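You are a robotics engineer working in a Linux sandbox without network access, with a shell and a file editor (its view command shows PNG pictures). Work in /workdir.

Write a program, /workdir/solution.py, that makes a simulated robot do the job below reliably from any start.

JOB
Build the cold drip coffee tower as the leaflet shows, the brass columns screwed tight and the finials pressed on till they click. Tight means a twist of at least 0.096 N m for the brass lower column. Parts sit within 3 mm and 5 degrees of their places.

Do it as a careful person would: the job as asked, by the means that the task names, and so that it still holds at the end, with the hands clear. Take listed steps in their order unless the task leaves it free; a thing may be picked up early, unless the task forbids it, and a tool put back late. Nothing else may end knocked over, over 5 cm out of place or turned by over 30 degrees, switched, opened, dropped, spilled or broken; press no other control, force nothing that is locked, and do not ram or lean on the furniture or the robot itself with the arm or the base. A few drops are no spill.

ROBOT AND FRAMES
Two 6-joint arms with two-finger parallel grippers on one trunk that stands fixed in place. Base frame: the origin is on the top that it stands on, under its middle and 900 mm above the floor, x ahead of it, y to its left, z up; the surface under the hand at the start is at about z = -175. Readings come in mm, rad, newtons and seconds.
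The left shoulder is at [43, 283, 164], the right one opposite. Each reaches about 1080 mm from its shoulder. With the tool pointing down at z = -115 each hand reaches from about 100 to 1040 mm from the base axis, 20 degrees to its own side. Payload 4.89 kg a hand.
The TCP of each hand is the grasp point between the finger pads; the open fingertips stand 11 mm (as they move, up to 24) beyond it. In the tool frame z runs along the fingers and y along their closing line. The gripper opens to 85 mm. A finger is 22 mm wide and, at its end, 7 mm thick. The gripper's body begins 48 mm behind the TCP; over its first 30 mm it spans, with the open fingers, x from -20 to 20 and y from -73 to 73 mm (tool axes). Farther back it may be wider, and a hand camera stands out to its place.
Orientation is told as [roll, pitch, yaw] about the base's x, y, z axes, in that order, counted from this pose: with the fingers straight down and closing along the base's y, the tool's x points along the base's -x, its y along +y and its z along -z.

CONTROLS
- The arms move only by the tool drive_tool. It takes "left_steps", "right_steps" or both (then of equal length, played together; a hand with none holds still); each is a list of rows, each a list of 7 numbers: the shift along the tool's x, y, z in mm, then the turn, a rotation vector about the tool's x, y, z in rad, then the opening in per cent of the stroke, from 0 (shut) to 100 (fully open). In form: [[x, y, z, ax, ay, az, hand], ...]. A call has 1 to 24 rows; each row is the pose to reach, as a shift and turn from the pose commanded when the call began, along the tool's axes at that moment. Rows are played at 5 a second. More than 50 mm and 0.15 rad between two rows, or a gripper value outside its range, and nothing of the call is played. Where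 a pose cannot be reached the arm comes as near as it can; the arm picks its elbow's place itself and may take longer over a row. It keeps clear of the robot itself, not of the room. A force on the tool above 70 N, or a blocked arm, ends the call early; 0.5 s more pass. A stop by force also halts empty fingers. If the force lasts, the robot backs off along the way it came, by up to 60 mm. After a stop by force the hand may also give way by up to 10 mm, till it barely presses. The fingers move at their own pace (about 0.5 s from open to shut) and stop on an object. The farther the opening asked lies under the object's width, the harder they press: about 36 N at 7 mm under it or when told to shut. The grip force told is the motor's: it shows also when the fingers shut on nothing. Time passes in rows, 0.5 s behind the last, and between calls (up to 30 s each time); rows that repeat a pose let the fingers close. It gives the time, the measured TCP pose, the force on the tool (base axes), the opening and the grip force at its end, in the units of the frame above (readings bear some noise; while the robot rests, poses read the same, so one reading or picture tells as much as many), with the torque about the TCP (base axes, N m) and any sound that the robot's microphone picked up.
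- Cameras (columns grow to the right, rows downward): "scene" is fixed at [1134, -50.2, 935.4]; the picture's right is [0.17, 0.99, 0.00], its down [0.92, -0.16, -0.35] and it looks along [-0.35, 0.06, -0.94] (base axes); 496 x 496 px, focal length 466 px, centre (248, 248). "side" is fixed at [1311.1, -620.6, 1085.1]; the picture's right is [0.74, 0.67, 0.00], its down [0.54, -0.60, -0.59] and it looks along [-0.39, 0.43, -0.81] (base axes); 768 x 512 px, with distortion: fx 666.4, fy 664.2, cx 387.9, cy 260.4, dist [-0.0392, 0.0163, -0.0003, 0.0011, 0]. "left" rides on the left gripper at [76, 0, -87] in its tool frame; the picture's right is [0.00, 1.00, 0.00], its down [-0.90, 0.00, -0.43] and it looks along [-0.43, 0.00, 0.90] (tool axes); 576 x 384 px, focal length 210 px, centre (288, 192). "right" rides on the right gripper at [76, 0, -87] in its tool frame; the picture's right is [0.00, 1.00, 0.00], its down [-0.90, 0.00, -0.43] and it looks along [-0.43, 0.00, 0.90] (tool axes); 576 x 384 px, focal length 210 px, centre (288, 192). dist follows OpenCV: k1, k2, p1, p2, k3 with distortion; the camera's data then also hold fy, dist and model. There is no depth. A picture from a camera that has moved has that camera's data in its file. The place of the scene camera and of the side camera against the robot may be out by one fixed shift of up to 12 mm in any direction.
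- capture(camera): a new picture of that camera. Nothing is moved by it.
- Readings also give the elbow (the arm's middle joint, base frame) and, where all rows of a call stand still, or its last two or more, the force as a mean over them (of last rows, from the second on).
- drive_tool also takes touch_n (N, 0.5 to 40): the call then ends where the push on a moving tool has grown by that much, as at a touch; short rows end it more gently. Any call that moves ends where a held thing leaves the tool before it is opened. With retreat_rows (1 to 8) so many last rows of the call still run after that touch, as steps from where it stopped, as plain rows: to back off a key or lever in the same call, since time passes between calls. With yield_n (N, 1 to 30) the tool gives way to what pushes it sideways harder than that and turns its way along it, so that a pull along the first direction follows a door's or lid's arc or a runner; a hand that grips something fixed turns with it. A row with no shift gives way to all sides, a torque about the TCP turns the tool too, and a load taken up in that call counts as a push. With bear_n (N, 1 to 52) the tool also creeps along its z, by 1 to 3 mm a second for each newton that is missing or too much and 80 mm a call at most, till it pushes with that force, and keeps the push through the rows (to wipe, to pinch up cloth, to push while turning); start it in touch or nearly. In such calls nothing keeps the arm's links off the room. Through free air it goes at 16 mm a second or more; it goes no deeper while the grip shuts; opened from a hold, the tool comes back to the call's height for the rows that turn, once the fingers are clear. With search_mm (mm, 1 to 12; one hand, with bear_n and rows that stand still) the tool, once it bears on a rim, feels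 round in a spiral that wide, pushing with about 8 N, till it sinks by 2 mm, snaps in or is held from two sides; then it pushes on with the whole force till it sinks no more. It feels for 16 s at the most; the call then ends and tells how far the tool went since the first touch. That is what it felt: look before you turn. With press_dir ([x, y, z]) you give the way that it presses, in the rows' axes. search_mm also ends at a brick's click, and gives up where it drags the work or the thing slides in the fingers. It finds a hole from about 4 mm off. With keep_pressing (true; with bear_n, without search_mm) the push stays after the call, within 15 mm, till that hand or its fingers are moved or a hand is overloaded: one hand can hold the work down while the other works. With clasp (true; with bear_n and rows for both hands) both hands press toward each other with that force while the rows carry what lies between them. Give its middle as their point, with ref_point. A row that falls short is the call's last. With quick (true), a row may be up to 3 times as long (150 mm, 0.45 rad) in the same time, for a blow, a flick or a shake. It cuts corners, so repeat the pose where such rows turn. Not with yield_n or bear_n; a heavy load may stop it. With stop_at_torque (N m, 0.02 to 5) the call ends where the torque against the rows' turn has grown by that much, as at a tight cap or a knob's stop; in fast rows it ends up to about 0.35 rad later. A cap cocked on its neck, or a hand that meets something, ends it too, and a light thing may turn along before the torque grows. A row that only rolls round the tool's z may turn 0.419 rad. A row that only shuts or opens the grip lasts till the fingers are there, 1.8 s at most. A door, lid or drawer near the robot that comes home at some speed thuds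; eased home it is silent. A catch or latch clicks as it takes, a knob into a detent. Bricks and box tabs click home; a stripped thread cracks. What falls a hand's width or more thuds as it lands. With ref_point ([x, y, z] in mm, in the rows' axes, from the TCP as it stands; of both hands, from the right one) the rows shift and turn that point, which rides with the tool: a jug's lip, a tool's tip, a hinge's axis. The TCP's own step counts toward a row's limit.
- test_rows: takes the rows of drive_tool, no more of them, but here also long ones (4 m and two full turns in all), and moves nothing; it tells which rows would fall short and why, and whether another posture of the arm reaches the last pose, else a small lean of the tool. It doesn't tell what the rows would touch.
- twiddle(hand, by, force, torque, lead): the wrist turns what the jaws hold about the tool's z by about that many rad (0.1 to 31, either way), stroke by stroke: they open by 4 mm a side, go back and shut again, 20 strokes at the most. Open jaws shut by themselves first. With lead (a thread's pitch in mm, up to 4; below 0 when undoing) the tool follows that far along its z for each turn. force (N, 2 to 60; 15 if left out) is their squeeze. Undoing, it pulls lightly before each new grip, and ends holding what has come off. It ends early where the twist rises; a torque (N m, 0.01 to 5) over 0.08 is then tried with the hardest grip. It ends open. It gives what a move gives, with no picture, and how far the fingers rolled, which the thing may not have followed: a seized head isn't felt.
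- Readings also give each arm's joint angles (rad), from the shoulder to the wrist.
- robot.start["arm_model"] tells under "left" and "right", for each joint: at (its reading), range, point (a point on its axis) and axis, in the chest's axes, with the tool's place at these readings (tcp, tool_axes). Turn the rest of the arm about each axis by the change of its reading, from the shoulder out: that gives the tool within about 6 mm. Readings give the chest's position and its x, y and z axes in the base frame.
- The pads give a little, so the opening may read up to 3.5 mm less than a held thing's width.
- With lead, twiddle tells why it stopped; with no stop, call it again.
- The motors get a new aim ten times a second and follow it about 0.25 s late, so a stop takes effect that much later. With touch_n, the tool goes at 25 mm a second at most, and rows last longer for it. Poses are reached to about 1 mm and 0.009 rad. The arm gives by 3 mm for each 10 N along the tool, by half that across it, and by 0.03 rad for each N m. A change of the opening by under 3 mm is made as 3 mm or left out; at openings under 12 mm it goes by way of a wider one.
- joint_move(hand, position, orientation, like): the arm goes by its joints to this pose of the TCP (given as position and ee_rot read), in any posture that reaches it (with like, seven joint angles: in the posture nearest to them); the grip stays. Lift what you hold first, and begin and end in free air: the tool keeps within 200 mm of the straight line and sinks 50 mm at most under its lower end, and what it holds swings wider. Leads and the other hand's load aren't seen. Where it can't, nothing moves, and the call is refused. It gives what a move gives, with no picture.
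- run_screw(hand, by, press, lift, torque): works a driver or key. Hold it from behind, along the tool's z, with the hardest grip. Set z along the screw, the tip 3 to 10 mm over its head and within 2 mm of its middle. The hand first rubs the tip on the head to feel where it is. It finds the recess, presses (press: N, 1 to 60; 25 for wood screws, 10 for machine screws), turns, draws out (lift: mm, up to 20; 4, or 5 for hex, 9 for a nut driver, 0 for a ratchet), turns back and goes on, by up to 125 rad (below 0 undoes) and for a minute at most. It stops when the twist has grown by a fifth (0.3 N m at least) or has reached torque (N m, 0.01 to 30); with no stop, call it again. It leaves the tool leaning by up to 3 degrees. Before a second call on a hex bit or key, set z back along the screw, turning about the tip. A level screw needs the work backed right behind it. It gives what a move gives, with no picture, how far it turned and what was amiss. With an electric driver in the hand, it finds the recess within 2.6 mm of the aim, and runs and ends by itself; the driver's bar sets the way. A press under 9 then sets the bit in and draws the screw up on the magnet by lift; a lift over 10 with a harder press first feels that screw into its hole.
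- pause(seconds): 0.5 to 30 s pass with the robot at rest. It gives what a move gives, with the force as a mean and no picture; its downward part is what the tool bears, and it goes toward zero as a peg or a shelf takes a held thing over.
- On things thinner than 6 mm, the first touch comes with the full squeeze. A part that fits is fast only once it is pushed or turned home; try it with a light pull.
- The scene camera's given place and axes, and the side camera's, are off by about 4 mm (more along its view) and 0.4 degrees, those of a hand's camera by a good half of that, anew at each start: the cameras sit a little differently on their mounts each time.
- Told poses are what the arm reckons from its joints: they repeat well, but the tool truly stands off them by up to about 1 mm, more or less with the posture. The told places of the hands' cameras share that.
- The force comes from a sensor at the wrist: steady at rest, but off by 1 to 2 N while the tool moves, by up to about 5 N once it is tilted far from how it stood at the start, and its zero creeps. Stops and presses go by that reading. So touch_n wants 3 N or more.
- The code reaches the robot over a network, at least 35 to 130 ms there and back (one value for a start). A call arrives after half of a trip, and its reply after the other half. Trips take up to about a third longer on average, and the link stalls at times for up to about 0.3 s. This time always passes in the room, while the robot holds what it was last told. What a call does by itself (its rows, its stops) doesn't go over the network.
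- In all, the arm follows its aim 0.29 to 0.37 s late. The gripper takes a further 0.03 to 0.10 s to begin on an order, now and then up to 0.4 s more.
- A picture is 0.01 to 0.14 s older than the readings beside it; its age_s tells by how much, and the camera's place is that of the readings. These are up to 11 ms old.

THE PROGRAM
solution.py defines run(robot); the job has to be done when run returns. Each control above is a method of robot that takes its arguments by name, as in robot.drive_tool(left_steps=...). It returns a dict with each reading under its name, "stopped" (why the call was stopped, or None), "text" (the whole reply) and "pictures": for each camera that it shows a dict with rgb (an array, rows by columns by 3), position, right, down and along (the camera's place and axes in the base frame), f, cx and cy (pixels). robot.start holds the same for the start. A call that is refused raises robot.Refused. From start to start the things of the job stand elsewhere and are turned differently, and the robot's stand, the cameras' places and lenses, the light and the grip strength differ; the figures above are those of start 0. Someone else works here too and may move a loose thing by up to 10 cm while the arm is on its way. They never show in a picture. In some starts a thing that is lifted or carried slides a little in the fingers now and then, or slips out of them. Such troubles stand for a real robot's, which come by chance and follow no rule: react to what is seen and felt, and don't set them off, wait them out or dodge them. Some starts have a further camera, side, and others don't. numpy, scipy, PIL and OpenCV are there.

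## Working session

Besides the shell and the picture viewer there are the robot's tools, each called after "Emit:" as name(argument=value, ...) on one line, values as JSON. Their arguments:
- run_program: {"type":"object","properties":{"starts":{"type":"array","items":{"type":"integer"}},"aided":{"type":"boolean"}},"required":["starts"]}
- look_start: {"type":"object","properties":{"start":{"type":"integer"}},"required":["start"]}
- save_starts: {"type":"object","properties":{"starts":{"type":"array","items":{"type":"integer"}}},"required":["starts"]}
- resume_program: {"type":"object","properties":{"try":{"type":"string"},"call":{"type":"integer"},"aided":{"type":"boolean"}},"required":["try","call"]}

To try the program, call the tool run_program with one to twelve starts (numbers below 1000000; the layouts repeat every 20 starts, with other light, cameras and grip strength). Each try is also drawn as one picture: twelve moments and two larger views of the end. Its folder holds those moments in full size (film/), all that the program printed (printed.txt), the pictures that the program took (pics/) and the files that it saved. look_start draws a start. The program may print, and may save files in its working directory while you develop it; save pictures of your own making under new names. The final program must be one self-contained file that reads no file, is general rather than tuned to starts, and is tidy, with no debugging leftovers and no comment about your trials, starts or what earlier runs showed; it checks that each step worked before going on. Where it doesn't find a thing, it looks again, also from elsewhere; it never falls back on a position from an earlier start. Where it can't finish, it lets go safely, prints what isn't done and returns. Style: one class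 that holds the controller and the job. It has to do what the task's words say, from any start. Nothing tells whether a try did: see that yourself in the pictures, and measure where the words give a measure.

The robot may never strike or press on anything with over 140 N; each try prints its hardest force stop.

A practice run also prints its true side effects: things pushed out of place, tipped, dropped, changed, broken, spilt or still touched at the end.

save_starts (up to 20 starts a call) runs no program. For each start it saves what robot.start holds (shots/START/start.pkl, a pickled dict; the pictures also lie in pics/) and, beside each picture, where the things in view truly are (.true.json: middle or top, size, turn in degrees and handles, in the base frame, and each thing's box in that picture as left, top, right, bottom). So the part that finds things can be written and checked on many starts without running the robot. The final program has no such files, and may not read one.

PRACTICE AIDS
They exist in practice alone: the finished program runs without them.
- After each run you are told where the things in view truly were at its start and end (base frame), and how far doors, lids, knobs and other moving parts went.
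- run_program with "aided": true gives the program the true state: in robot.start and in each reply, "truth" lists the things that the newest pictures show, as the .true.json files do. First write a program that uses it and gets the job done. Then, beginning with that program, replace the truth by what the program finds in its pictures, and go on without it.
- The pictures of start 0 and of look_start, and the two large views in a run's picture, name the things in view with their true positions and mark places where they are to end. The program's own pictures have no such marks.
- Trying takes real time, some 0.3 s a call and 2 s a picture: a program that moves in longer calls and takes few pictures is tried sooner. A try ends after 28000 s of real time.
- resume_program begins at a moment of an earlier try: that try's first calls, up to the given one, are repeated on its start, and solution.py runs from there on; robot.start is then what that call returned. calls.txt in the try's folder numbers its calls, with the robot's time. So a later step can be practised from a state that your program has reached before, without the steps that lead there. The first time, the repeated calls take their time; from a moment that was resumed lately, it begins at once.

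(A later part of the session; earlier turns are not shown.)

```bash
cd /workdir && sed -n 1,380p dev/p3_robot.py
```

```text
# ---------------------------------------------------------------- the job

TWIST = 0.15
THREAD_PITCH = 1.1
TRUSTED = 0.55
SEATED = 3.0
UPRIGHT = 0.5
MOST_LEAN = 1.05
NUDGES = ((0, 0), (0, 0), (1.5, 0), (-1.5, 0), (0, 1.5), (0, -1.5))

# Where the left hand's camera looks for the base and for its tray (the right one's at -y), where
# either looks for a lost part, and the slants (ahead, aside, pitch) at which it examines one.
MIDDLE_PLACES = np.array([(710, 60), (830, 150), (560, 200), (720, -120)])
TRAY_PLACES = np.array([(710, 310), (770, 420), (640, 440)])
TABLE_PLACES = grid([540, 780], np.linspace(-550, 550, 6))
SLANTS = ((0, 0, 0), (-0.2, 0.7, 0), (-0.65, 0, 0), (-0.2, -0.7, 0), (0.4, 0, 0.4))

# Posts (x, y, radius, top) that the wrist keeps off: the robot's bench, and, from the middle of
# each hand's tray, the leaflet on its stand and the bin.
BENCH = grid([100], span(700, 100), [140], [0])
BESIDE_TRAY = {
    "left": np.vstack([grid([x], span(190, 47.5), [45], [top])
                       for x, top in ((-215, 60), (-275, 150), (-335, 280))]),
    "right": grid(span(240, 60), [-235, -295, -355], [45], [120]),
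}


def handling(hand, width, depth, entry, release=10.0, offset=0.0):
    """width, depth: what the fingers span and how far under the part's top their tips go;
    entry: how high over its seat the part can first touch; release: how far the fingers open;
    offset: the grip's distance from the part's axis."""
    return Record(hand=hand, width=width, depth=depth, entry=entry, release=release, offset=offset)


HANDLING = {
    "brass column": handling("right", 17.6, 55, 12),
    "carafe": handling("left", 42, 10, 7),
    "funnel": handling("right", 47, 9, 9, release=8),
    "shelf": handling("left", 26, 9, 21, release=8, offset=28.0),
    "cup": handling("left", 54, 22, 14),
    "filter": handling("right", 12, 12, 42, release=4),
    "spreader": handling("right", 14, 12, 7),
    "black column": handling("right", 17.6, 50, 14),
    "finial": handling("right", 18.6, 15, 10),
    "chamber": handling("left", 59, 22, 14),
    "valve": handling("left", 11.6, 14, 53, release=5),
    "lid": handling("right", 18, 12, 7),
}

# Each step: the part, the earlier steps that carry it (0 is the base), its height over their
# undersides, and which of the base's three studs it takes, if any.
LEAFLET = (
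    [("brass column", [0], 20, k) for k in range(3)]
    + [("carafe", [0], 20, None), ("funnel", [4], 57, None), ("shelf", [1, 2, 3], 95, None),
       ("cup", [6], -5.5, None), ("filter", [7], 17.5, None), ("spreader", [7], 53, None)]
    + [("black column", [k], 103, None) for k in (1, 2, 3)]
    + [("shelf", [10, 11, 12], 80, None)]
    + [("finial", [k], 88, None) for k in (10, 11, 12)]
    + [("chamber", [13], -5.5, None), ("valve", [17], 17.5, None), ("lid", [17], 64, None)]
)


def grasps_from_above(item):
    """Poses of the hand that grip a standing thing as it is to be put in, or else leaning."""
    how, axis = HANDLING[item.kind], item.R[:, 2]
    lean = turn(tilt(item.R) * unit(np.cross(UP, axis)))
    if how.offset:
        gaps = heading(lean.T @ item.R) + THIRD * (np.arange(3) + 0.5)
        ways = [(how.offset * radial(gap), wrap(gap + side * np.pi / 2)) for gap, side in grid(gaps, [1, -1])]
    else:
        ways = [(np.zeros(3), yaw) for yaw in span(2.4, 0.1)]
    for shallow, narrow, pitch in grid([0, 1], [0, 1], span(0.6, 0.3)):
        tips = item.shape.height - how.depth * (1 - 0.35 * shallow) + 6 * abs(pitch)
        for aside, yaw in ways:
            R = lean @ tool_down(yaw, pitch)
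            yield option(item.p + lean @ (aside + tips * UP) - finger_reach(how.width) * R[:, 2], R,
                         how.width, how.width + (how.release if narrow else 15),
                         2 * abs(yaw) + 5 * shallow + 4 * narrow + 20 * np.sqrt(abs(pitch)))


def will_stand(form, angle):
    return angle < form.tipping - 0.1


def grasps_across(item):
    """Poses of the hand that grip a fallen thing with the pads' low corners under its waist,
    at best leaning toward its top so that the wrist can stand it up. On the camera's side,
    the hand has less room to lean then."""
    form, axis = item.shape, item.R[:, 2]
    width = 2 * form.radius
    for azimuth in [bearing(axis)] if np.hypot(*axis[:2]) > 0.1 else span(3.0, 0.3):
        for side, lean, under, along in grid([1, -1], np.linspace(-0.6, 0.9, 11), [4.5, 7, 9.5, 14],
                                             [0, 0.15, -0.15]):
            yaw, left = wrap(azimuth + np.pi * (side < 0)), tilt(item.R) - lean
            R = tool_down(yaw, side * lean)
            corner = [-side * np.clip(25 * lean, -11, 11), 0, finger_reach(width)]
            p = item.p + (form.waist + along * form.height) * axis - under * UP - R @ corner
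            cost = (15 * (not will_stand(form, left - MOST_LEAN)) + abs(yaw) + 2 * abs(lean)
                    + 12 * max(left - (0.65 if side > 0 else 0.85), 0)
                    + 50 / under + 12 * abs(along - 0.1))
            yield option(p, R, width, width + 14, cost)


def set_downs(held, width, spot):
    """Poses of the hand that stand the held thing on the spot or, where the wrist cannot turn
    it so far, lay it there with room for a leaning grip."""
    form, (x, _, z) = held.shape, TOOL_DOWN @ held.R[:, 2]
    pitches = {np.clip(wrap(side * angle - np.arctan2(x, z)), -most, most)
               for angle, side, most in grid(form.tilts, [1, -1], [0.35, 0.55, 0.7, 0.85, MOST_LEAN])}
    for yaw, pitch in grid(span(2.4, 0.3), sorted(pitches)):
        R = tool_down(yaw, pitch)
        part = resting(held.kind, R @ held.R, spot)
        p, angle = part.p - R @ held.p, tilt(part.R)
        drop = max(spot[2] + 1.5 - p[2] - (gripper_balls(width)[:, :3] @ R[2]).min(), 0)
        cost, then = 30 * angle / form.tipping, []
        if not will_stand(form, angle):
            cost = 50 + 10 * angle + 40 * np.abs(np.subtract(form.tilts, angle)).min()
            again = tool_down(yaw, np.copysign(0.8, part.R[:, 2] @ radial(yaw)))
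            then = [(at_height(spot, spot[2] + 35), again, width)]
        yield option(p + drop * UP, R, width, min(width + 12, STROKE), cost + drop + abs(yaw), then)


def askew(held):
    """By how many mm the far end of a held thing stands off where the fingers' line would have it."""
    return tilt(TOOL_DOWN @ held.R) * max(held.shape.height, held.shape.radius)


def sits(item, seat):
    """Whether a thing is in its place, where it may still wait to be screwed or pressed down."""
    period, highest = item.shape.period, 7 if item.kind in ("brass column", "finial") else SEATED
    turned = abs(wrap(heading(item.R) - heading(seat.R), period)) if period else 0.0
    return (level_distance(item.p, seat.p) < 2.5 and -SEATED < item.p[2] - seat.p[2] < highest
            and max(tilt(item.R), turned) < 0.08)


class TowerBuilder:
    """Drives the two arms and builds the tower."""

    def __init__(self, robot):
        self.robot = robot
        self.state = robot.start
        self.sounds = ""
        self.aim = {hand: self.pose(hand) for hand in SIDE}
        self.opening = {hand: STROKE for hand in SIDE}
        self.mount = {hand: np.zeros(6) for hand in SIDE}
        self.table_z = TABLE_Z
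        self.trays = {}
        self.loose = []
        self.tower = []
        self.held = None        # the part in the fingers, in the tool's frame
        self.mislaid = None     # where to look first for the part of this step, once it is lost
        self.felt = []          # posts where the fingers were stopped in this step

    # ------------------------------------------------------------ moving

    def act(self, control, **arguments):
        self.state = control(**arguments)
        self.sounds += str(self.state.get("heard", ""))
        return self.state["stopped"]

    def pose(self, hand):
        R = Rotation.from_euler("xyz", self.state[hand + "_ee_rot"]).as_matrix() @ TOOL_DOWN
        return np.array(self.state[hand + "_position"], float), R

    def width(self, hand):
        return self.state[hand + "_gripper_width"]

    def push(self, hand):
        return self.state[hand + "_wrist_force"][2]

    def snapped(self):
        return "snap" in self.sounds or "click" in self.sounds

    def drive(self, hand, stops, opening=None, pace=45.0, hold=0, **options):
        """Moves through poses (p, R) in straight lines. Returns why it stopped early, or None."""
        if opening is not None:
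            self.opening[hand] = float(np.clip(opening, 0, STROKE))
        path = [drawn_in(hand, p, R) for p, R in in_steps(self.aim[hand], stops, pace)]
        path = in_steps(self.aim[hand], path + path[-1:] * hold, 49)
        while path:
            part, path = path[:24], path[24:]
            p0, R0 = self.aim[hand]
            rows = [[*((p - p0) @ R0).tolist(), *Rotation.from_matrix(R0.T @ R).as_rotvec().tolist(),
                     100 * self.opening[hand] / STROKE] for p, R in part]
            stop = self.act(self.robot.drive_tool, **{hand + "_steps": rows}, **options)
            astray = np.linalg.norm(self.pose(hand)[0] - part[-1][0]) > 25
            if not stop and (astray or "out of reach" in self.state["text"]):
                stop = "out of reach"
            self.aim[hand] = self.pose(hand) if stop else part[-1]
            if stop:
                return stop
        return None

    def rise(self, hand, height, **options):
        p, R = self.aim[hand]
        return self.drive(hand, [(at_height(p, height), R)], **options)

    def feel_down(self, hand, p, R, slow_from, touch=5):
        """Goes down to a pose, the last part of the way slowly, or until something is touched."""
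        return (self.drive(hand, [(p + slow_from * UP, R)], pace=5, touch_n=touch)
                or self.drive(hand, [(p, R)], pace=2, touch_n=4))

    def grip(self, hand, opening):
        self.drive(hand, [self.aim[hand]], opening)

    def droop(self, hand, p, R):
        """How far the hand and what it holds reach below the TCP."""
        balls = hand_balls(hand, p, R, 0.0)
        droop = p[2] - (balls[:, 2] - balls[:, 3]).min()
        return max(droop, -(skin_of(self.held) @ R[2]).min()) if self.held else droop

    def travel(self, hand, p, R, **options):
        """Goes to a pose over all that stands about, turning the wrist through its middle."""
        start, start_R = self.aim[hand]
        ways = [start_R, R]
        if angle_between(start_R, R) > 1.2 or abs(yaw_of(start_R) - yaw_of(R)) > 2:
            ways.insert(1, tool_down((yaw_of(start_R) + yaw_of(R)) / 2))
        swing = in_steps((p, start_R), [(p, way) for way in ways], 1)
        level = max(self.skyline() + 20 + max(self.droop(hand, *pose) for pose in swing), min(start[2], p[2]))
        first, last = (at_height(q, max(q[2], level)) for q in (start, p))
        stops = list(zip(np.linspace(first, last, len(ways)), ways))
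        return self.drive(hand, stops[int(first[2] < start[2] + 1):] + [(p, R)], **options)

    def press(self, hand, force, floor):
        """Pushes straight down in short steps, making up for the arm's give, until it bears
        the force, is down to the floor or has heard a click. Then it lets the push go."""
        (anchor, upright), rest = self.pose(hand), self.push(hand)
        for _ in range(20):
            (here, R), (p, aimed) = self.pose(hand), self.aim[hand]
            print("     press", (here - anchor).round(1), (p - anchor).round(1), self.state[hand + "_wrist_force"], self.sounds)  # DBG
            if self.push(hand) - rest > force or here[2] < floor or self.snapped():
                break
            if self.drive(hand, [(p + at_height(anchor - here, -2.5), upright @ R.T @ aimed)], hold=1):
                break
        unloaded = self.pose(hand)[0][2] + 0.3
        self.drive(hand, [(at_height(anchor, unloaded), upright)], pace=5, hold=1)

    def skyline(self):
        """The height of the tallest thing on the table."""
        return max([self.table_z + 125] + [top_of(item) for item in self.tower + self.loose])

    def obstacles(self):
        """Posts (x, y, radius, top) for all that is known to stand about, the table included."""
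        trays = [tray_posts(tray, BESIDE_TRAY[hand]) for hand, tray in self.trays.items() if tray]
        return np.vstack([(0, 0, 3000, self.table_z), BENCH, posts_of(self.loose + self.tower),
                          *trays, *self.felt])

    def park(self, hand):
        p = np.array([660.0, SIDE[hand] * 430.0, 120.0])
        if np.linalg.norm(self.aim[hand][0] - p) > 5:
            self.travel(hand, p, TOOL_DOWN)

    # ------------------------------------------------------------ seeing

    def look(self, hand):
        """A picture by the hand's camera, with the gripper covered and the tool's pose."""
        view = make_view(self.robot.capture(camera=hand)["pictures"][hand], self.mount[hand])
        view.R = view.told_axes.T @ LENS_AXES
        view.p = view.told_eye - view.R @ LENS
        self.aim[hand] = view.p, view.R
        for low, high in finger_boxes(self.width(hand)):
            cover(view, grid(*zip(low, high)) @ view.R.T + view.p)
        return view

    def look_from(self, hand, eye, R=TOOL_DOWN):
        self.park(OTHER[hand])
        self.travel(hand, eye - R @ LENS, R, opening=STROKE, hold=1)
        return self.look(hand)

    def look_at(self, hand, place, height, ahead, aside=0.0, pitch=0.0):
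        """A view of a place from this height over it, or from higher up if the hand needs room."""
        R, posts = tool_down(0, pitch), self.obstacles()
        for raised in np.arange(height, 600, 20):
            p = drawn_in(hand, place + raised * np.array([ahead, aside, 1]) - R @ LENS, R)[0]
            if clearance(hand_balls(hand, p - 15 * UP, R, STROKE), posts, 25) >= 25:
                break
        return self.look_from(hand, p + R @ LENS, R)

    def overlook(self, hand, place):
        return self.look_at(hand, at_height(place, self.table_z), 340, -0.15)

    def find_base(self, hand):
        for place in MIDDLE_PLACES * [1, SIDE[hand]]:
            view = self.overlook(hand, place)
            found = standing(view, "base", self.table_z, 3)
            if found and found[0].trust > TRUSTED:
                return found[0], view
        raise RuntimeError("the base is not to be seen")

    def calibrate(self, hand):
        """Finds the base, and from several views of it how the hand's camera sits."""
        for _ in range(4):
            base, view = self.find_base(hand)
            views, around = [view], 1.1 * SIDE[hand]
            for yaw, pitch, back, height in ((-around, 0, 25, 185), (0, 0.3, 65, 200),
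                                             (0, -0.5, 120, 190), (around, 0, 25, 185)):
                eye = base.p - back * radial(yaw) + height * UP
                views.append(self.look_from(hand, eye, tool_down(yaw, pitch)))
            mount, base, share = fit_mount(views, base)
            print(hand, "calibrated", mount.round(4), base.p.round(1), round(share, 2))  # DBG
            if share > 0.72:
                if not self.tower:
                    self.table_z = base.p[2]
                base.p[2] = self.table_z
                self.mount[hand], self.tower = mount, [base]
                return
        raise RuntimeError("the base could not be measured")

    def missing(self, kind):
        """How many things of a kind are still to be fitted and in no known place."""
        wanted = [step[0] for step in LEAFLET[len(self.tower) - 1:]]
        return wanted.count(kind) - [item.kind for item in self.loose].count(kind)

    def spot(self, view, item, reach):
        """A loose thing as the view shows it near its last place."""
        others = without(self.loose, item) + self.tower
        return rated([view], near(view, item, reach, others), others)

    def take_stock(self, view, kinds):
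        """Forgets the loose things that the view shows to be gone, notes the missing ones of these
        kinds that stand in it, and takes all known things out of the view."""
        for item in list(self.loose):
            if (level_distance(item.p, view.p) < 200
                    and in_sight(view, item, without(self.loose, item) + self.tower) > 0.8
                    and self.spot(view, item, 3).trust < 0.35):
                print("  gone", item.kind, item.p.round(1))  # DBG
                self.loose = without(self.loose, item)
        for item in self.loose + self.tower:
            rub_out(view, item)
        found = [item for kind in kinds if self.missing(kind) > 0
                 for item in standing(view, kind, self.table_z, self.missing(kind) + 3)]
        for item in sorted(found, key=lambda item: -item.trust - item.shape.height / 1000):
            if item.trust > TRUSTED and self.missing(item.kind) > 0:
                item = rated([view], item)
                if item.trust > TRUSTED:
                    print("  stock", item.kind, item.p.round(1), round(item.trust, 2))  # DBG
                    self.loose.append(item)
                    rub_out(view, item)

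    def survey(self, hand):
        """Notes where the hand's tray and the things on it stand."""
        kinds = [kind for kind, how in HANDLING.items() if how.hand == hand]
        for place in TRAY_PLACES * [1, SIDE[hand]]:
            view = self.overlook(hand, place)
            self.trays[hand] = self.trays.get(hand) or find_tray(view, TRAY_COLOURS[hand], self.table_z)
            print("tray", hand, self.trays[hand] and (self.trays[hand].p.round(1), round(heading(self.trays[hand].R), 3)))  # DBG
            self.take_stock(view, kinds)
            if self.trays[hand] and not any(map(self.missing, kinds)):
                break

    def hunches(self, view, seat):
        """Where in the view the part of this seat may lie, on the table or the tower, best first."""
        form = seat.shape
        decks = [item.p[2] + item.shape.pieces[0].top for item in self.tower if item.shape.period]
        floors = ([(self.table_z + z, view.eye + [50, 0, 0], 200) for z in {TRAY_FLOOR, form.rest}]
                  + [(z, self.tower[0].p, 48) for z in decks + [seat.p[2] + HANDLING[seat.kind].entry]])
        found = [item for z, middle, reach in floors for angle in form.tilts + [0.45, 0.9] * bool(form.period)
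                 for item in detect(view, attitudes(seat.kind, angle, z), middle, reach, 5)]
        return sorted((item for item in found if item.trust > 0.35),
                      key=lambda item: -support(view, item, ()) * item.trust)

    def examine(self, hunch, seat):
        """Looks at a suspected part from all sides. Returns it as it lies, with the trust in it."""
        middle, height = middle_of(hunch), 130 + min(hunch.shape.height, 65)
        hand = reaching(HANDLING[seat.kind].hand, middle, 60)
        others = [item for item in self.loose + self.tower if level_distance(item.p, middle) < 200]
        views = [self.look_at(hand, middle, height, *slant) for slant in SLANTS]
        views.sort(key=lambda view: -round(in_sight(view, hunch, others), 1))
        views = views[:2] + [view for view in views[2:] if in_sight(view, hunch, others) > 0.4]
        item = rated(views, hunch, others, ANY_WAY)
        if item.trust < 0.65 or not sits(item, seat):
            for view, other in product(views, others):
                cover_edges(view, other, without(others, other))
            item = recognise(views, hunch, others, self.table_z)
        item.examined = True
        print("  examined", item.kind, middle_of(item).round(1), "tilt", round(np.degrees(tilt(item.R)), 1), "az", round(np.degrees(bearing(item.R[:, 2]))), "bottom", round(bottom_of(item), 1), "trust", round(item.trust, 2), len(views), "views")  # DBG
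        return item
```

```bash
cd /workdir && sed -n 380,760p dev/p3_robot.py
```

```text
    def search(self, seat, start):
        """Finds a part that is not where it was known, looking ever farther from the start."""
        dismissed = [middle_of(item) for item in self.loose + self.tower if item.kind == seat.kind]

        def new(item, gap):
            return all(np.linalg.norm(middle_of(item) - middle) > gap for middle in dismissed)

        if level_distance(start, seat.p) < 100:
            item = self.examine(seat, seat)
            if item.trust > TRUSTED and new(item, 8):
                return item
        for place in [start] + sorted(TABLE_PLACES, key=lambda place: level_distance(place, start)):
            view = self.overlook(reaching(HANDLING[seat.kind].hand, at_height(place, 0), 40), place)
            self.take_stock(view, [kind for kind in HANDLING if kind != seat.kind])
            hunches = self.hunches(view, seat)
            print("  hunches", [(middle_of(i).round().tolist(), round(np.degrees(tilt(i.R))), round(float(i.trust), 2), round(support(view, i, ()))) for i in hunches[:5]])  # DBG
            for hunch in islice((hunch for hunch in hunches if new(hunch, 15)), 3):
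                item = self.examine(hunch, seat)
                if item.trust > 0.5 and new(item, 8):
                    return item
                dismissed.append(middle_of(hunch))
        raise RuntimeError(f"the {seat.kind} is not to be found")

    def find(self, seat):
        """The loose part for a seat: the known one nearest to the base, unless one is mislaid."""
        known = [item for item in self.loose if item.kind == seat.kind]
        if self.mislaid is not None:
            return self.search(seat, self.mislaid)
        if not known:
            return self.search(seat, TRAY_PLACES[0] * [1, SIDE[HANDLING[seat.kind].hand]])
        item = min(known, key=lambda item: level_distance(item.p, self.tower[0].p))
        self.loose = without(self.loose, item)
        return item

    def follow_tower(self, view):
        """Moves the whole known tower to where the view shows it. Returns whether it does."""
        def shifted(tower, whole, seen):
            return [moved(item, seen.p - whole.p, seen.R, whole.p) for item in tower]

        tower, whole = self.tower, merged(self.tower, view.eye)
        seen, share = follow(view, whole, 5)
        print("  tower", (seen.p - whole.p).round(1), round(heading(seen.R), 3), round(share, 2))  # DBG
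        if share < 0.45:
            rough = best_shift([view], whole, level_shifts(110, 2.5), stack(*span(0.6, 0.06)))[0]
            tower = shifted(tower, whole, rough)
            whole = merged(tower, view.eye)
            seen, share = follow(view, whole, 8)
            print("  tower moved", seen.p.round(1), round(heading(rough.R), 3), round(share, 2))  # DBG
            if share < 0.6:
                return False
        self.tower = shifted(tower, whole, seen)
        return True

    def see_tower(self, hand):
        """A view in which the held part and the tower have been measured anew."""
        for _ in range(3):
            view = self.look(hand)
            if self.held:
                self.measure_held(view, sliding=True)
            if self.follow_tower(view):
                return view
            self.rise(hand, view.p[2] + 60, hold=1)
        raise RuntimeError("the tower is not to be seen")

    def follow_part(self, view, k, reach):
        """Measures anew where a part of the tower stands. Returns whether it is within reach."""
        item, share = follow(view, self.tower[k], 2, without(self.tower, self.tower[k]))
        print("  part", item.kind, item.p.round(1), (item.p - self.tower[k].p)[:2].round(1), round(heading(item.R), 3), round(share, 2))  # DBG
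        there = share > 0.45 and level_distance(item.p, self.tower[k].p) < reach
        if there:
            self.tower[k] = item
        return there

    def measure_held(self, view, sliding):
        """Measures how the held part lies in the tool's frame: just after the grip its height
        is known, later on it may have slid along the pads or turned between them."""
        (x, y, z), none = view.R.T, np.zeros(3)
        before = moved(self.held, view.p, view.R, none)
        if sliding:
            slides = np.arange(-4, min(HANDLING[before.kind].depth, 36) + 3)
            shifts, turns = grid(span(5, 1.0), [0], slides), np.outer(span(0.3, 0.05), y)
            freedoms = [(*0.5 * x, *none), (*4 * z, *none), (*none, *0.03 * y)]
        else:
            shifts, turns = grid(span(3, 1.0), [0], [0]), STILL
            freedoms = [(*2 * x, *none), (*none, *0.005 * y)]
        freedoms.append((*0.3 * y, *none))
        if before.shape.period:
            freedoms += [(*none, *0.03 * z), (*none, *0.005 * x)]
        item, share = settle([view], before, freedoms)
        far, far_share = settle([view], best_shift([view], before, shifts @ view.R.T, turns)[0], freedoms)
        if far_share > share + 0.1:
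            item, share = far, far_share
        cover_thing(view, item)
        held = moved(item, -view.p @ view.R, view.R.T, none)
        print("  held", held.p.round(1), "was", self.held.p.round(1), "tilt", np.degrees(Rotation.from_matrix(held.R @ self.held.R.T).as_rotvec()).round(1), round(share, 2), "far" * (item is far))  # DBG
        if share > 0.5 and (not sliding or apart(view, before, item) > 1.0):
            self.held = held

    # ------------------------------------------------------------ taking a part

    def holds(self, hand):
        return abs(self.width(hand) - self.held.width) < 4

    def take(self, hand, item):
        """Grips a loose part. Returns whether the fingers hold it."""
        posts, fallen = self.obstacles(), tilt(item.R) > UPRIGHT and not item.shape.period
        grasp = roomiest(hand, grasps_across(item) if fallen else grasps_from_above(item), posts)
        p, R = grasp.p, grasp.R
        beside = posts[cdist(posts[:, :2], [p[:2]])[:, 0] < posts[:, 2] + 75, 3]
        hover = max(*beside, top_of(item) + 12) + 15 + finger_reach(grasp.opening)
        stop = self.travel(hand, at_height(p, hover), R, opening=grasp.opening, hold=1)
        seen = self.spot(self.look(hand), item, 8)
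        print("take", item.kind, seen.p.round(1), round(float(seen.trust), 2), "yaw", round(yaw_of(R), 2), "lean", round(np.degrees(tilt(R @ TOOL_DOWN))), "room", round(grasp.room, 1), "cost", round(grasp.cost, 1), stop)  # DBG
        if seen.trust > TRUSTED:
            turned = seen.R @ item.R.T
            item, p, R = seen, seen.p + turned @ (p - item.p), turned @ R
        elif not item.examined:
            return False
        stop = stop or self.drive(hand, [(at_height(p, hover), R)], pace=30)
        stop = stop or self.drive(hand, [(p, R)], pace=5, touch_n=5)
        here = self.pose(hand)[0]
        if np.linalg.norm(here - p) < 3:
            if stop:
                self.drive(hand, [(at_height(p, here[2] + 1), R)])
            self.grip(hand, 0)
            print("  width", self.width(hand), stop)  # DBG
            if abs(self.width(hand) - grasp.width) < 4:
                view, offset = self.look(hand), HANDLING[item.kind].offset
                self.held = moved(item, -view.p @ view.R, view.R.T, np.zeros(3))
                self.held.p[1] = np.copysign(offset, self.held.p[1])
                self.held.hand, self.held.width = hand, grasp.width
                self.measure_held(view, sliding=False)
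                return True
            self.grip(hand, grasp.opening)
        print("  missed", (here - p).round(1), stop)  # DBG
        for side in (-1, 1):
            x, y, z = here + R @ [0, side * (grasp.opening / 2 + 4), finger_reach(grasp.opening)]
            self.felt.append((x, y, 4.0, z + 3))
        self.rise(hand, max(hover, here[2]), pace=15)
        return False

    def free_spot(self, hand, posts):
        """A place on the table that both hands reach, with room all round."""
        spots = grid(np.arange(450, 610, 30), span(180, 30), [self.table_z])
        posts = posts[posts[:, 3] > self.table_z]
        room = (cdist(spots[:, :2], posts[:, :2]) - posts[:, 2]).min(axis=1)
        way = np.linalg.norm(spots - self.aim[hand][0], axis=1)
        return spots[np.argmax(np.minimum(room, 90) - way / 10)]

    def put_aside(self, hand):
        """Stands what the fingers hold on a free spot, as upright as may be, and lets go of it."""
        self.grip(hand, 0)
        opening = self.width(hand) + 12
        if self.width(hand) > 4:
            posts = self.obstacles()
            poses = set_downs(self.held, self.width(hand), self.free_spot(hand, posts))
            pose = roomiest(hand, poses, posts)
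            print("aside", pose.p.round(1), "yaw", round(yaw_of(pose.R), 2), "lean", round(np.degrees(tilt(pose.R @ TOOL_DOWN))), "part tilt", round(np.degrees(tilt(pose.R @ self.held.R)), 1), "room", round(pose.room, 1), "cost", round(pose.cost, 1))  # DBG
            if not self.travel(hand, pose.p + 70 * UP, pose.R, pace=30, hold=1):
                self.feel_down(hand, pose.p - 6 * UP, pose.R, 16)
                print("  down", (self.pose(hand)[0] - pose.p).round(1), self.width(hand))  # DBG
                self.rise(hand, self.pose(hand)[0][2] + 0.3, hold=1)
            elif self.width(hand) > 4:
                raise RuntimeError(f"the {self.held.kind} cannot be put down")
            self.grip(hand, opening)
        self.held, self.mislaid = None, self.aim[hand][0]
        self.rise(hand, self.aim[hand][0][2] + 70, pace=10)

    # ------------------------------------------------------------ putting it in place

    def seat(self, step):
        """The part of a step as it is to stand. On the tower's axis it uses its play to keep to it."""
        kind, carriers, height, stud = step
        under = [self.tower[k] for k in carriers]
        p = np.mean([item.p for item in under], axis=0) + height * UP
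        if len(under) == 3:
            bearings = np.array([bearing(item.p - p) for item in under])
            return thing(kind, p, spin(np.angle(np.exp(3j * bearings).sum()) / 3))
        if stud is not None:
            return thing(kind, p + under[0].R @ column_places()[stud])
        off = at_height(self.tower[0].p - p, 0)
        distance = np.linalg.norm(off)
        return thing(kind, p + unit(off) * min(distance, 0.8) * (distance < 10))

    def placing_pose(self, seat, yaw):
        """The pose of the hand, near this yaw, that brings the held part to its seat."""
        how, R = HANDLING[seat.kind], tool_down(yaw)
        if seat.shape.period:
            R = spin(wrap(heading(seat.R) - heading(R @ self.held.R), seat.shape.period)) @ R
        return option(seat.p - R @ self.held.p, R, how.width, how.width + how.release, 2 * abs(yaw_of(R)))

    def carry(self, hand, step):
        """Brings the held part to hover over its seat. Returns why it stopped early, or None."""
        seat = self.seat(step)
        posts = posts_of([item for k, item in enumerate(self.tower) if k not in step[1]])
        pose = roomiest(hand, [self.placing_pose(seat, yaw) for yaw in span(1.05, 0.087)], posts, 12.0)
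        hang = pose.p[2] - seat.p[2]
        hover = max(max(map(top_of, self.tower)) + 15, seat.p[2] + HANDLING[seat.kind].entry + 40)
        print("carry", seat.kind, "yaw", round(yaw_of(pose.R), 2), "room", round(pose.room, 1))  # DBG
        return self.travel(hand, at_height(pose.p, hover + hang), pose.R, pace=35, hold=1)

    def lower(self, hand, seat, nudge):
        """Lowers the hovering part onto its seat. Returns how high over it the part stays."""
        entry, (here, R) = HANDLING[seat.kind].entry, self.aim[hand]
        pose = self.placing_pose(seat, yaw_of(R))
        p, R = pose.p + pose.R[:, :2] @ nudge, pose.R
        stop = (self.drive(hand, [(at_height(p, here[2]), R)], pace=30)
                or self.feel_down(hand, p - 8 * UP, R, min(entry + 14, 35)))
        gap = self.pose(hand)[0][2] - p[2]
        print("  touch", stop and stop[:40], (self.pose(hand)[0] - p).round(1), self.state[hand + "_wrist_force"])  # DBG
        if self.holds(hand) and seat.kind not in ("brass column", "finial") and 2 < gap < entry + 2:
            self.press(hand, 10, p[2] + 0.5)
            gap = self.pose(hand)[0][2] - p[2]
        if gap < 7:
            self.drive(hand, [(p + (gap + 0.2) * UP, R)])
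        return gap

    def twiddle(self, hand, way, torque):
        stop = self.act(self.robot.twiddle, hand=hand, by=25 * way, force=20, torque=torque,
                        lead=THREAD_PITCH * way)
        self.aim[hand], self.opening[hand] = self.pose(hand), self.width(hand)
        print("  twiddle", self.state["fingers rolled"], stop, self.pose(hand)[0].round(1), self.width(hand))  # DBG
        return stop

    def screw(self, hand, gap):
        """Screws the held column down and tight. Returns whether it is; if not, it is undone."""
        floor, rolled = self.pose(hand)[0][2] - gap, 0.0
        for _ in range(3):
            stop = self.twiddle(hand, 1, TWIST)
            rolled += self.state["fingers rolled"]
            if stop:
                break
        if stop and "torque asked" in stop and (rolled > 14 or self.pose(hand)[0][2] < floor + 1.5):
            return True
        self.unscrew(hand)
        return False

    def unscrew(self, hand):
        for _ in range(4):
            self.twiddle(hand, -1, 3 * TWIST)
            if self.holds(hand):
                return self.grip(hand, 0)
        self.held = None
        raise RuntimeError("a brass column is stuck on its stud")

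    def insert(self, hand, step):
        """Sets the held part in its place, a brass column screwed tight. Returns whether it sits."""
        for nudge in NUDGES:
            stop = self.carry(hand, step)
            if not self.holds(hand):
                return False
            if stop:
                continue
            aimed, view = self.seat(step), self.see_tower(hand)
            if askew(self.held) > 2.5:
                return False
            for k in step[1]:
                self.follow_part(view, k, 1.5)
            seat = self.seat(step)
            if level_distance(seat.p, aimed.p) > 15:
                continue
            gap = self.lower(hand, seat, nudge)
            if not self.holds(hand):
                return False
            if seat.kind == "brass column":
                if -SEATED < gap < 7 and self.screw(hand, gap):
                    return True
            elif -SEATED < gap < (5.5 if seat.kind == "finial" else SEATED):
                return True
            self.rise(hand, view.p[2], pace=15)
        return False

    def let_go(self, hand, seat):
        how = HANDLING[seat.kind]
        self.grip(hand, how.width + how.release)
        self.held, self.mislaid = None, seat.p
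        self.rise(hand, max(map(top_of, self.tower + [seat])) + 8 + finger_reach(how.width), pace=10)

    def snap_on(self, hand, finial):
        """Presses on a finial with the shut fingertips until it clicks."""
        p = finial.p + (finial.shape.height + finger_reach(0)) * UP
        R = tool_down(yaw_of(self.aim[hand][1]))
        self.travel(hand, p + 10 * UP, R, hold=1)
        self.grip(hand, 0)
        self.drive(hand, [(p - 3 * UP, R)], pace=2.5, touch_n=4)
        print("  top", (self.pose(hand)[0] - p).round(1))  # DBG
        self.press(hand, 55, p[2] - 4)
        self.rise(hand, p[2] + 10, pace=10)

    def confirm(self, hand, seat):
        """Takes a part that has been let go of into the tower if it is seen to be in its place."""
        self.rise(hand, self.aim[hand][0][2] + 25, opening=STROKE, hold=1)
        self.tower.append(seat)
        there = self.follow_part(self.see_tower(hand), -1, 2.5)
        if seat.kind == "finial":
            there = self.snapped()
        if not there:
            self.tower.pop()
        return there

    def attempt(self, step):
        """One try at a step of the leaflet. Returns whether the part is in the tower after it.
        A part that lies badly, or beyond the hand that is to fit it, is only put aside."""
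        seat = self.seat(step)
        item = self.find(seat)
        self.mislaid, seated = item.p, sits(item, seat)
        fitter = reaching(HANDLING[seat.kind].hand, at_height(seat.p, top_of(seat) + 15), 10)
        hand = fitter if seated else reaching(fitter, middle_of(item), 40)
        self.park(OTHER[hand])
        if seated and item.kind != "brass column":
            if item.kind == "finial" and not self.snapped():
                self.snap_on(hand, item)
                if not self.snapped():
                    print("A finial is in its place, but was not heard to click.")
            self.tower.append(moved(seat, at_height(item.p - seat.p, 0)))
            return True
        if not self.take(hand, item):
            return False
        if seated:
            done = self.screw(hand, item.p[2] - seat.p[2])
        else:
            self.rise(hand, self.aim[hand][0][2] + 20, pace=10)
            done = hand == fitter and askew(self.held) < 2.5 and self.holds(hand) and self.insert(hand, step)
        if not done:
            self.put_aside(hand)
            return False
        seat = self.seat(step)
        self.let_go(hand, seat)
        if seat.kind == "finial":
            self.snap_on(hand, seat)
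        return self.confirm(hand, seat)

    def fit(self, step):
        """Does one step of the leaflet, beginning anew where the part is missed or lost."""
        self.sounds, self.mislaid, self.felt = "", None, []
        if not any(self.attempt(step) for _ in range(12)):
            raise RuntimeError(f"the {step[0]} could not be brought to its place")

    def give_up(self, trouble):
        """Says what is not done and puts down what a hand still holds."""
        steps = LEAFLET[max(len(self.tower) - 1, 0):]
        print(f"Stopped: {trouble}. Not fitted:", ", ".join(step[0] for step in steps))
        if self.held:
            hand = self.held.hand
            try:
                self.put_aside(hand)
            except (RuntimeError, self.robot.Refused):
                self.drive(hand, [(at_height(self.aim[hand][0], self.table_z), self.aim[hand][1])],
                           pace=5, touch_n=4)
                self.grip(hand, self.width(hand) + 12)

    def build(self):
        try:
            for hand in ("right", "left"):
                self.calibrate(hand)
                self.survey(hand)
            for step in LEAFLET:
                self.fit(step)
            print("The tower is built.")
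        except (RuntimeError, ValueError, self.robot.Refused) as trouble:
            self.give_up(trouble)
        for hand in SIDE:
            self.park(hand)


def run(robot):
    TowerBuilder(robot).build()
```

```bash
cd /workdir && cat dev/devfoot.py; cat dev/scen.txt; cat dev/mk.sh; cat dev/sec.sh; cat dev/mock.py; tail -30 /tmp/mock/debug.txt
```

```text
# ================================================================ development harness
import pickle as _pk, time as _tm, traceback as _tb, sys as _sys, builtins as _bi
_LAY = [[669,-48],[684,-48],[715,-118],[659,-76],[730,-69],[779,-84],[757,-57],[748,-54],[672,-100],[708,-86],[713,-51],[775,-89],[713,-73],[768,-15],[665,1],[700,-113],[669,-132],[770,-23],[758,-55],[769,-95]]
_dbg = None
def print(*a, **k):
    _bi.print(*a, file=_dbg); _dbg.flush()
    if str(a[0]).startswith(('Stopped', 'The tower', 'A finial', '!!')): _bi.print(*a)
class _Proxy:
    def __init__(s, r):
        s._r = r; s.start = r.start; s.Refused = r.Refused; s.n = _N0; s.log = []; s.drop = None; s.b = None
    def raw(s, name, **kw):
        r = getattr(s._r, name)(**kw); s.n += 1
        s.log.append((s.n, name, kw, r))
        extra = [l for l in r['text'].split('\n') if ('out of reach' in l or not l.startswith(('left', 'right', 'chest', 't:', 'fingers rolled', 'strokes'))) and name != 'capture' and 'changed by as much' not in l]
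        if extra: print('      #%d' % s.n, name, [e[:130] for e in extra])
        if name == 'capture':
            print('      pic #%d' % s.n)
            b = s.b; lite = lambda t: (t.kind, t.p, t.R)
            r['_known'] = dict(tower=[lite(t) for t in b.tower], loose=[lite(t) for t in b.loose], held=b.held and lite(b.held), mount=dict(b.mount), table_z=b.table_z)
        return r
    def __getattr__(s, name):
        def call(**kw):
            if name == 'drive_tool' and s.drop is not None:
                key = [k for k in kw if k.endswith('_steps')][0]; rows = kw[key]; k = int(s.drop * (len(rows) - 1)); s.drop = None
                wide = min(100, (s.b.width(key[:-6]) + 10) / .85)
                rows = rows[:k] + [r[:6] + [wide] for r in (rows[k:] + rows[-1:])[:2]]
                s.raw(name, **{key: rows[:24]})
                r = dict(s.raw(name, **{key: [[0] * 7]})); r['stopped'] = 'harness drop'
                print('!! dropped at', r[key[:-6] + '_position'], 'call', s.n)
                return r
            return s.raw(name, **kw)
        return call
def run(robot):
    global _dbg
    _dbg = open('debug.txt', 'w')
    px = _Proxy(robot); b = px.b = TowerBuilder(px); t0 = _tm.time(); c0 = _tm.process_time()
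    base = [t['centre'][:2] for t in robot.start.get('truth', []) if 'base' in t['name']]
    lay = int(np.argmin(np.linalg.norm(np.array(_LAY) - base[0], axis=1))) if base else -1
    scen = dict(_SCEN.get(lay if not _RESUME else 'resume', {})); print('!! layout', lay, scen)
    keep = ('aim', 'opening', 'mount', 'table_z', 'trays', 'loose', 'tower', 'held', 'mislaid', 'felt', 'sounds')
    old = {k: getattr(b, k) for k in ('fit', 'attempt', 'carry', 'confirm', 'screw', 'calibrate', 'survey', 'park')}
    def fit(step):
        print('--- step', len(b.tower), step[0], 'call', px.n, 't', b.state['t'], 'real %.0f cpu %.0f' % (_tm.time() - t0, _tm.process_time() - c0))
        if len(b.tower) > scen.get('stop', 99): raise RuntimeError('dev stop')
        b.tries = 0
        old['fit'](step)
        if b.tries > 1: print('!! step', len(b.tower) - 1, step[0], 'took', b.tries, 'attempts')
    def attempt(step):
        b.tries += 1
        _pk.dump({k: vars(b)[k] for k in keep}, open('state%d.pkl' % px.n, 'wb'))
        print(' -- attempt', b.tries, 'call', px.n)
        return old['attempt'](step)
    def carry(hand, step):
        if isinstance(scen.get(len(b.tower)), float): px.drop = scen.pop(len(b.tower))
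        return old['carry'](hand, step)
    def confirm(hand, seat):
        k = len(b.tower); ok = old['confirm'](hand, seat)
        if scen.get(k) == 'unconfirm' and ok:
            scen.pop(k); b.tower.pop(); return False
        return ok
    def screw(hand, gap):
        k = len(b.tower); ok = old['screw'](hand, gap)
        if scen.get(k) == 'torque':
            b.grip(hand, 0); r = px.raw('pause', seconds=1); print('!! torque0', r[hand + '_ft_torque'], r[hand + '_ee_rot'])
            sign = -1
            for i in range(12):
                p, R = b.aim[hand]; b.drive(hand, [(p, R @ turn([0, 0, sign * 0.012]))], hold=2)
                print('!! torque', i, b.state[hand + '_ft_torque'], b.state[hand + '_ee_rot'])
        if scen.get(k) == 'unscrew':
            scen.pop(k); b.unscrew(hand); return False
        return ok
    b.fit, b.attempt, b.carry, b.confirm, b.screw = fit, attempt, carry, confirm, screw
    try:
        if _RESUME:
            vars(b).update(_pk.load(open(_RESUME, 'rb')))
            for t in b.loose + b.tower: t.shape = SHAPES[t.kind]
            if isinstance(b.mislaid, list): b.mislaid = b.mislaid[0] if b.mislaid else None
            step = LEAFLET[len(b.tower) - 1]; b.tries = 0
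            if not any(b.attempt(step) for _ in range(8)): raise RuntimeError('resume failed')
            for step in LEAFLET[len(b.tower) - 1:]: b.fit(step)
            for h in SIDE: b.park(h)
        else:
            b.build()
    except Exception:
        print('!!', _tb.format_exc())
    print('!! end call', px.n, 'sim %.0f real %.0f cpu %.0f' % (b.state['t'], _tm.time() - t0, _tm.process_time() - c0))
    _pk.dump((robot.start, px.log), open('log.pkl', 'wb'))
_SCEN = {12: {1: 0.3, 2: 0.6, 14: 0.5, 17: 0.7}, 13: {1: 0.5, 3: 0.8, 15: 0.9, 18: 0.7}, 14: {2: 0.4, 3: 0.95, 16: 0.7, 19: 0.7},
 15: {1: 0.85, 4: 0.6, 10: 0.8, 14: 0.8}, 16: {2: 0.75, 7: 0.6, 11: 0.5, 15: 0.6}, 17: {3: 0.6, 8: 0.6, 12: 0.9, 16: 0.95},
 18: {k: 'unconfirm' for k in (4, 8, 9, 10, 13, 14, 17, 18, 19)},
 19: {k: 1.0 for k in (10, 13, 14, 17, 18, 19)}, 0: {1: 1.0, 5: 0.8, 9: 0.8, 18: 0.4}, 1: {2: 1.0, 6: 0.8, 17: 0.4, 19: 0.9},
 2: {3: 0.2, 4: 0.9, 13: 0.5, 14: 0.3}, 3: {1: 0.65, 7: 0.85, 8: 0.9, 18: 0.9}}
#!/bin/bash
# mk.sh [final | dev | resume RUN CALL]   (scenarios in scen.txt)
cd /workdir/dev
cat p1_shapes.py p2_vision.py p3_robot.py > ../solution.py
case "$1" in
 final) sed -i '/# DBG$/d' ../solution.py;;
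 dev) printf "\n_N0 = 0\n_RESUME = None\n" >> ../solution.py; cat scen.txt devfoot.py >> ../solution.py;;
 resume) printf "\n_N0 = $3\n_RESUME = '/workdir/runs/$2/state$3.pkl'\n" >> ../solution.py; cat scen.txt devfoot.py >> ../solution.py;;
esac
python3 -c "import ast;ast.parse(open('../solution.py').read())"
#!/bin/bash
# sec.sh RUN STEP [maxlines]
awk "/^--- step $2 /{f=1;print;next} /^--- step/{f=0} f" /workdir/runs/$1/debug.txt | grep -v '^      pic\|     press' | sed 's/stopped in row//; s/(right hand)//; s/(left hand)//; s/\.0,/,/g; s/\.0\]/]/g; s/  */ /g' | cut -c1-170 | head -${3:-30}
"""crash test: a fake robot that follows rows and shows the nearest logged picture"""
import sys,os,pickle,numpy as np
run_=sys.argv[1]
os.makedirs('/tmp/mock',exist_ok=True); os.chdir('/tmp/mock')
exec(open('/workdir/solution.py').read())
st,log=pickle.load(open(f'/workdir/runs/{run_}/log.pkl','rb'))
class Fake:
    class Refused(Exception): pass
    def __init__(s):
        s.start=st; s.S={k:v for k,v in st.items() if k not in('pictures','truth','arm_model')}; s.last=0
        s.P={h:(np.array(st[h+'_position']),TOOL_DOWN.copy()) for h in SIDE}
    def rep(s,**e):
        for h in SIDE:
            s.S[h+'_position']=s.P[h][0].tolist(); s.S[h+'_ee_rot']=Rotation.from_matrix(s.P[h][1]@TOOL_DOWN).as_euler('xyz').tolist()
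        return {**s.S,'stopped':None,'text':'t:',**e}
    def drive_tool(s,**kw):
        for h in SIDE:
            if h+'_steps' in kw:
                r=np.array(kw[h+'_steps'][-1]); p,R=s.P[h]; s.P[h]=(p+R@r[:3],R@turn(r[3:6]))
                w=r[6]*.85
                if w==0: w=s.S[h+'_gripper_width']-(15 if s.shut!=h else 0); s.shut=h
                else: s.shut=None
                s.S[h+'_gripper_width']=w
        return s.rep(heard='click')
    shut=None
    def twiddle(s,**kw): return s.rep(**{'stopped':'torque asked','fingers rolled':18})
    def pause(s,**kw): return s.rep()
    def capture(s,camera):
        eye=s.P[camera][0]+s.P[camera][1]@LENS
        c=[(np.linalg.norm(np.array(r['pictures'][camera]['position'])-eye)+30*np.linalg.norm(np.array(r['pictures'][camera]['right'])-s.P[camera][1][:,1])+0.5*abs(n-s.last),n,r) for n,name,kw,r in log if name=='capture' and kw['camera']==camera]
        _,s.last,r=min(c,key=lambda t:t[0])
        v=make_view(r['pictures'][camera]); R=v.told_axes.T@LENS_AXES; s.P[camera]=(v.told_eye-R@LENS,R)
        return r
SEATED=99
run(Fake())
      pic #181
  held [ 0.4 27.6 22.7] was [-0.1 28.  22.7] tilt [ 0.6  0.3 -0. ] 0.87 
carry shelf yaw 0.94 room 12.0
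      pic #184
  held [ 0.2 27.2 22.7] was [ 0.4 27.6 22.7] tilt [ 0.1 -0.  -0.4] 0.19 
  tower [ 0.4 -0.3  0. ] -0.002 0.68
  part brass column [ 699.   -20.  -154.4] [ 0.1 -0.4] 0.001 0.99
  part brass column [ 741.2 -114.5 -154.4] [-0. -0.] -0.003 0.94
  part brass column [ 801.9  -30.5 -154.4] [-0.2  0.2] -0.002 0.89
  touch None [ 0.  0. -8.] [0.0, 0.0, 0.0]
      pic #192
  tower [-0.   0.1  0. ] 0.0 0.54
  part shelf [748.3 -52.4 -59.4] [0.9 2.5] 0.425 0.19
 -- attempt 2 call 192
      pic #194
      pic #196
      pic #198
      pic #200
      pic #202
  examined shelf [716.6 -59.4   1.3] tilt 44.8 az 90 bottom -38.4 trust 0.21 5 views
      pic #204
  hunches [([868.0, 70.0, -98.0], 52, 0.59, 16), ([876.0, 71.0, -110.0], 52, 0.62, 14), ([788.0, -6.0, 22.0], 52, 0.37, 23), ([869.0, -31.0, -98.0], 52, 0.48, 16), ([877.0, -35.0, -110.0], 52, 0.5, 16)]
      pic #206
      pic #208
      pic #210
      pic #212
      pic #214
  examined shelf [858.8  87.1 -97.6] tilt 50.7 az 0 bottom -138.4 trust 0.73 5 views
Stopped: a part lies beyond the reach of the left hand. Not fitted: shelf, cup, filter, spreader, black column, black column, black column, shelf, finial, finial, finial, chamber, valve, lid
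!! end call 215 sim 0 real 137 cpu 135
```

```bash
cd /workdir && dev/mk.sh dev && wc -l solution.py
```

```text
1650 solution.py
```

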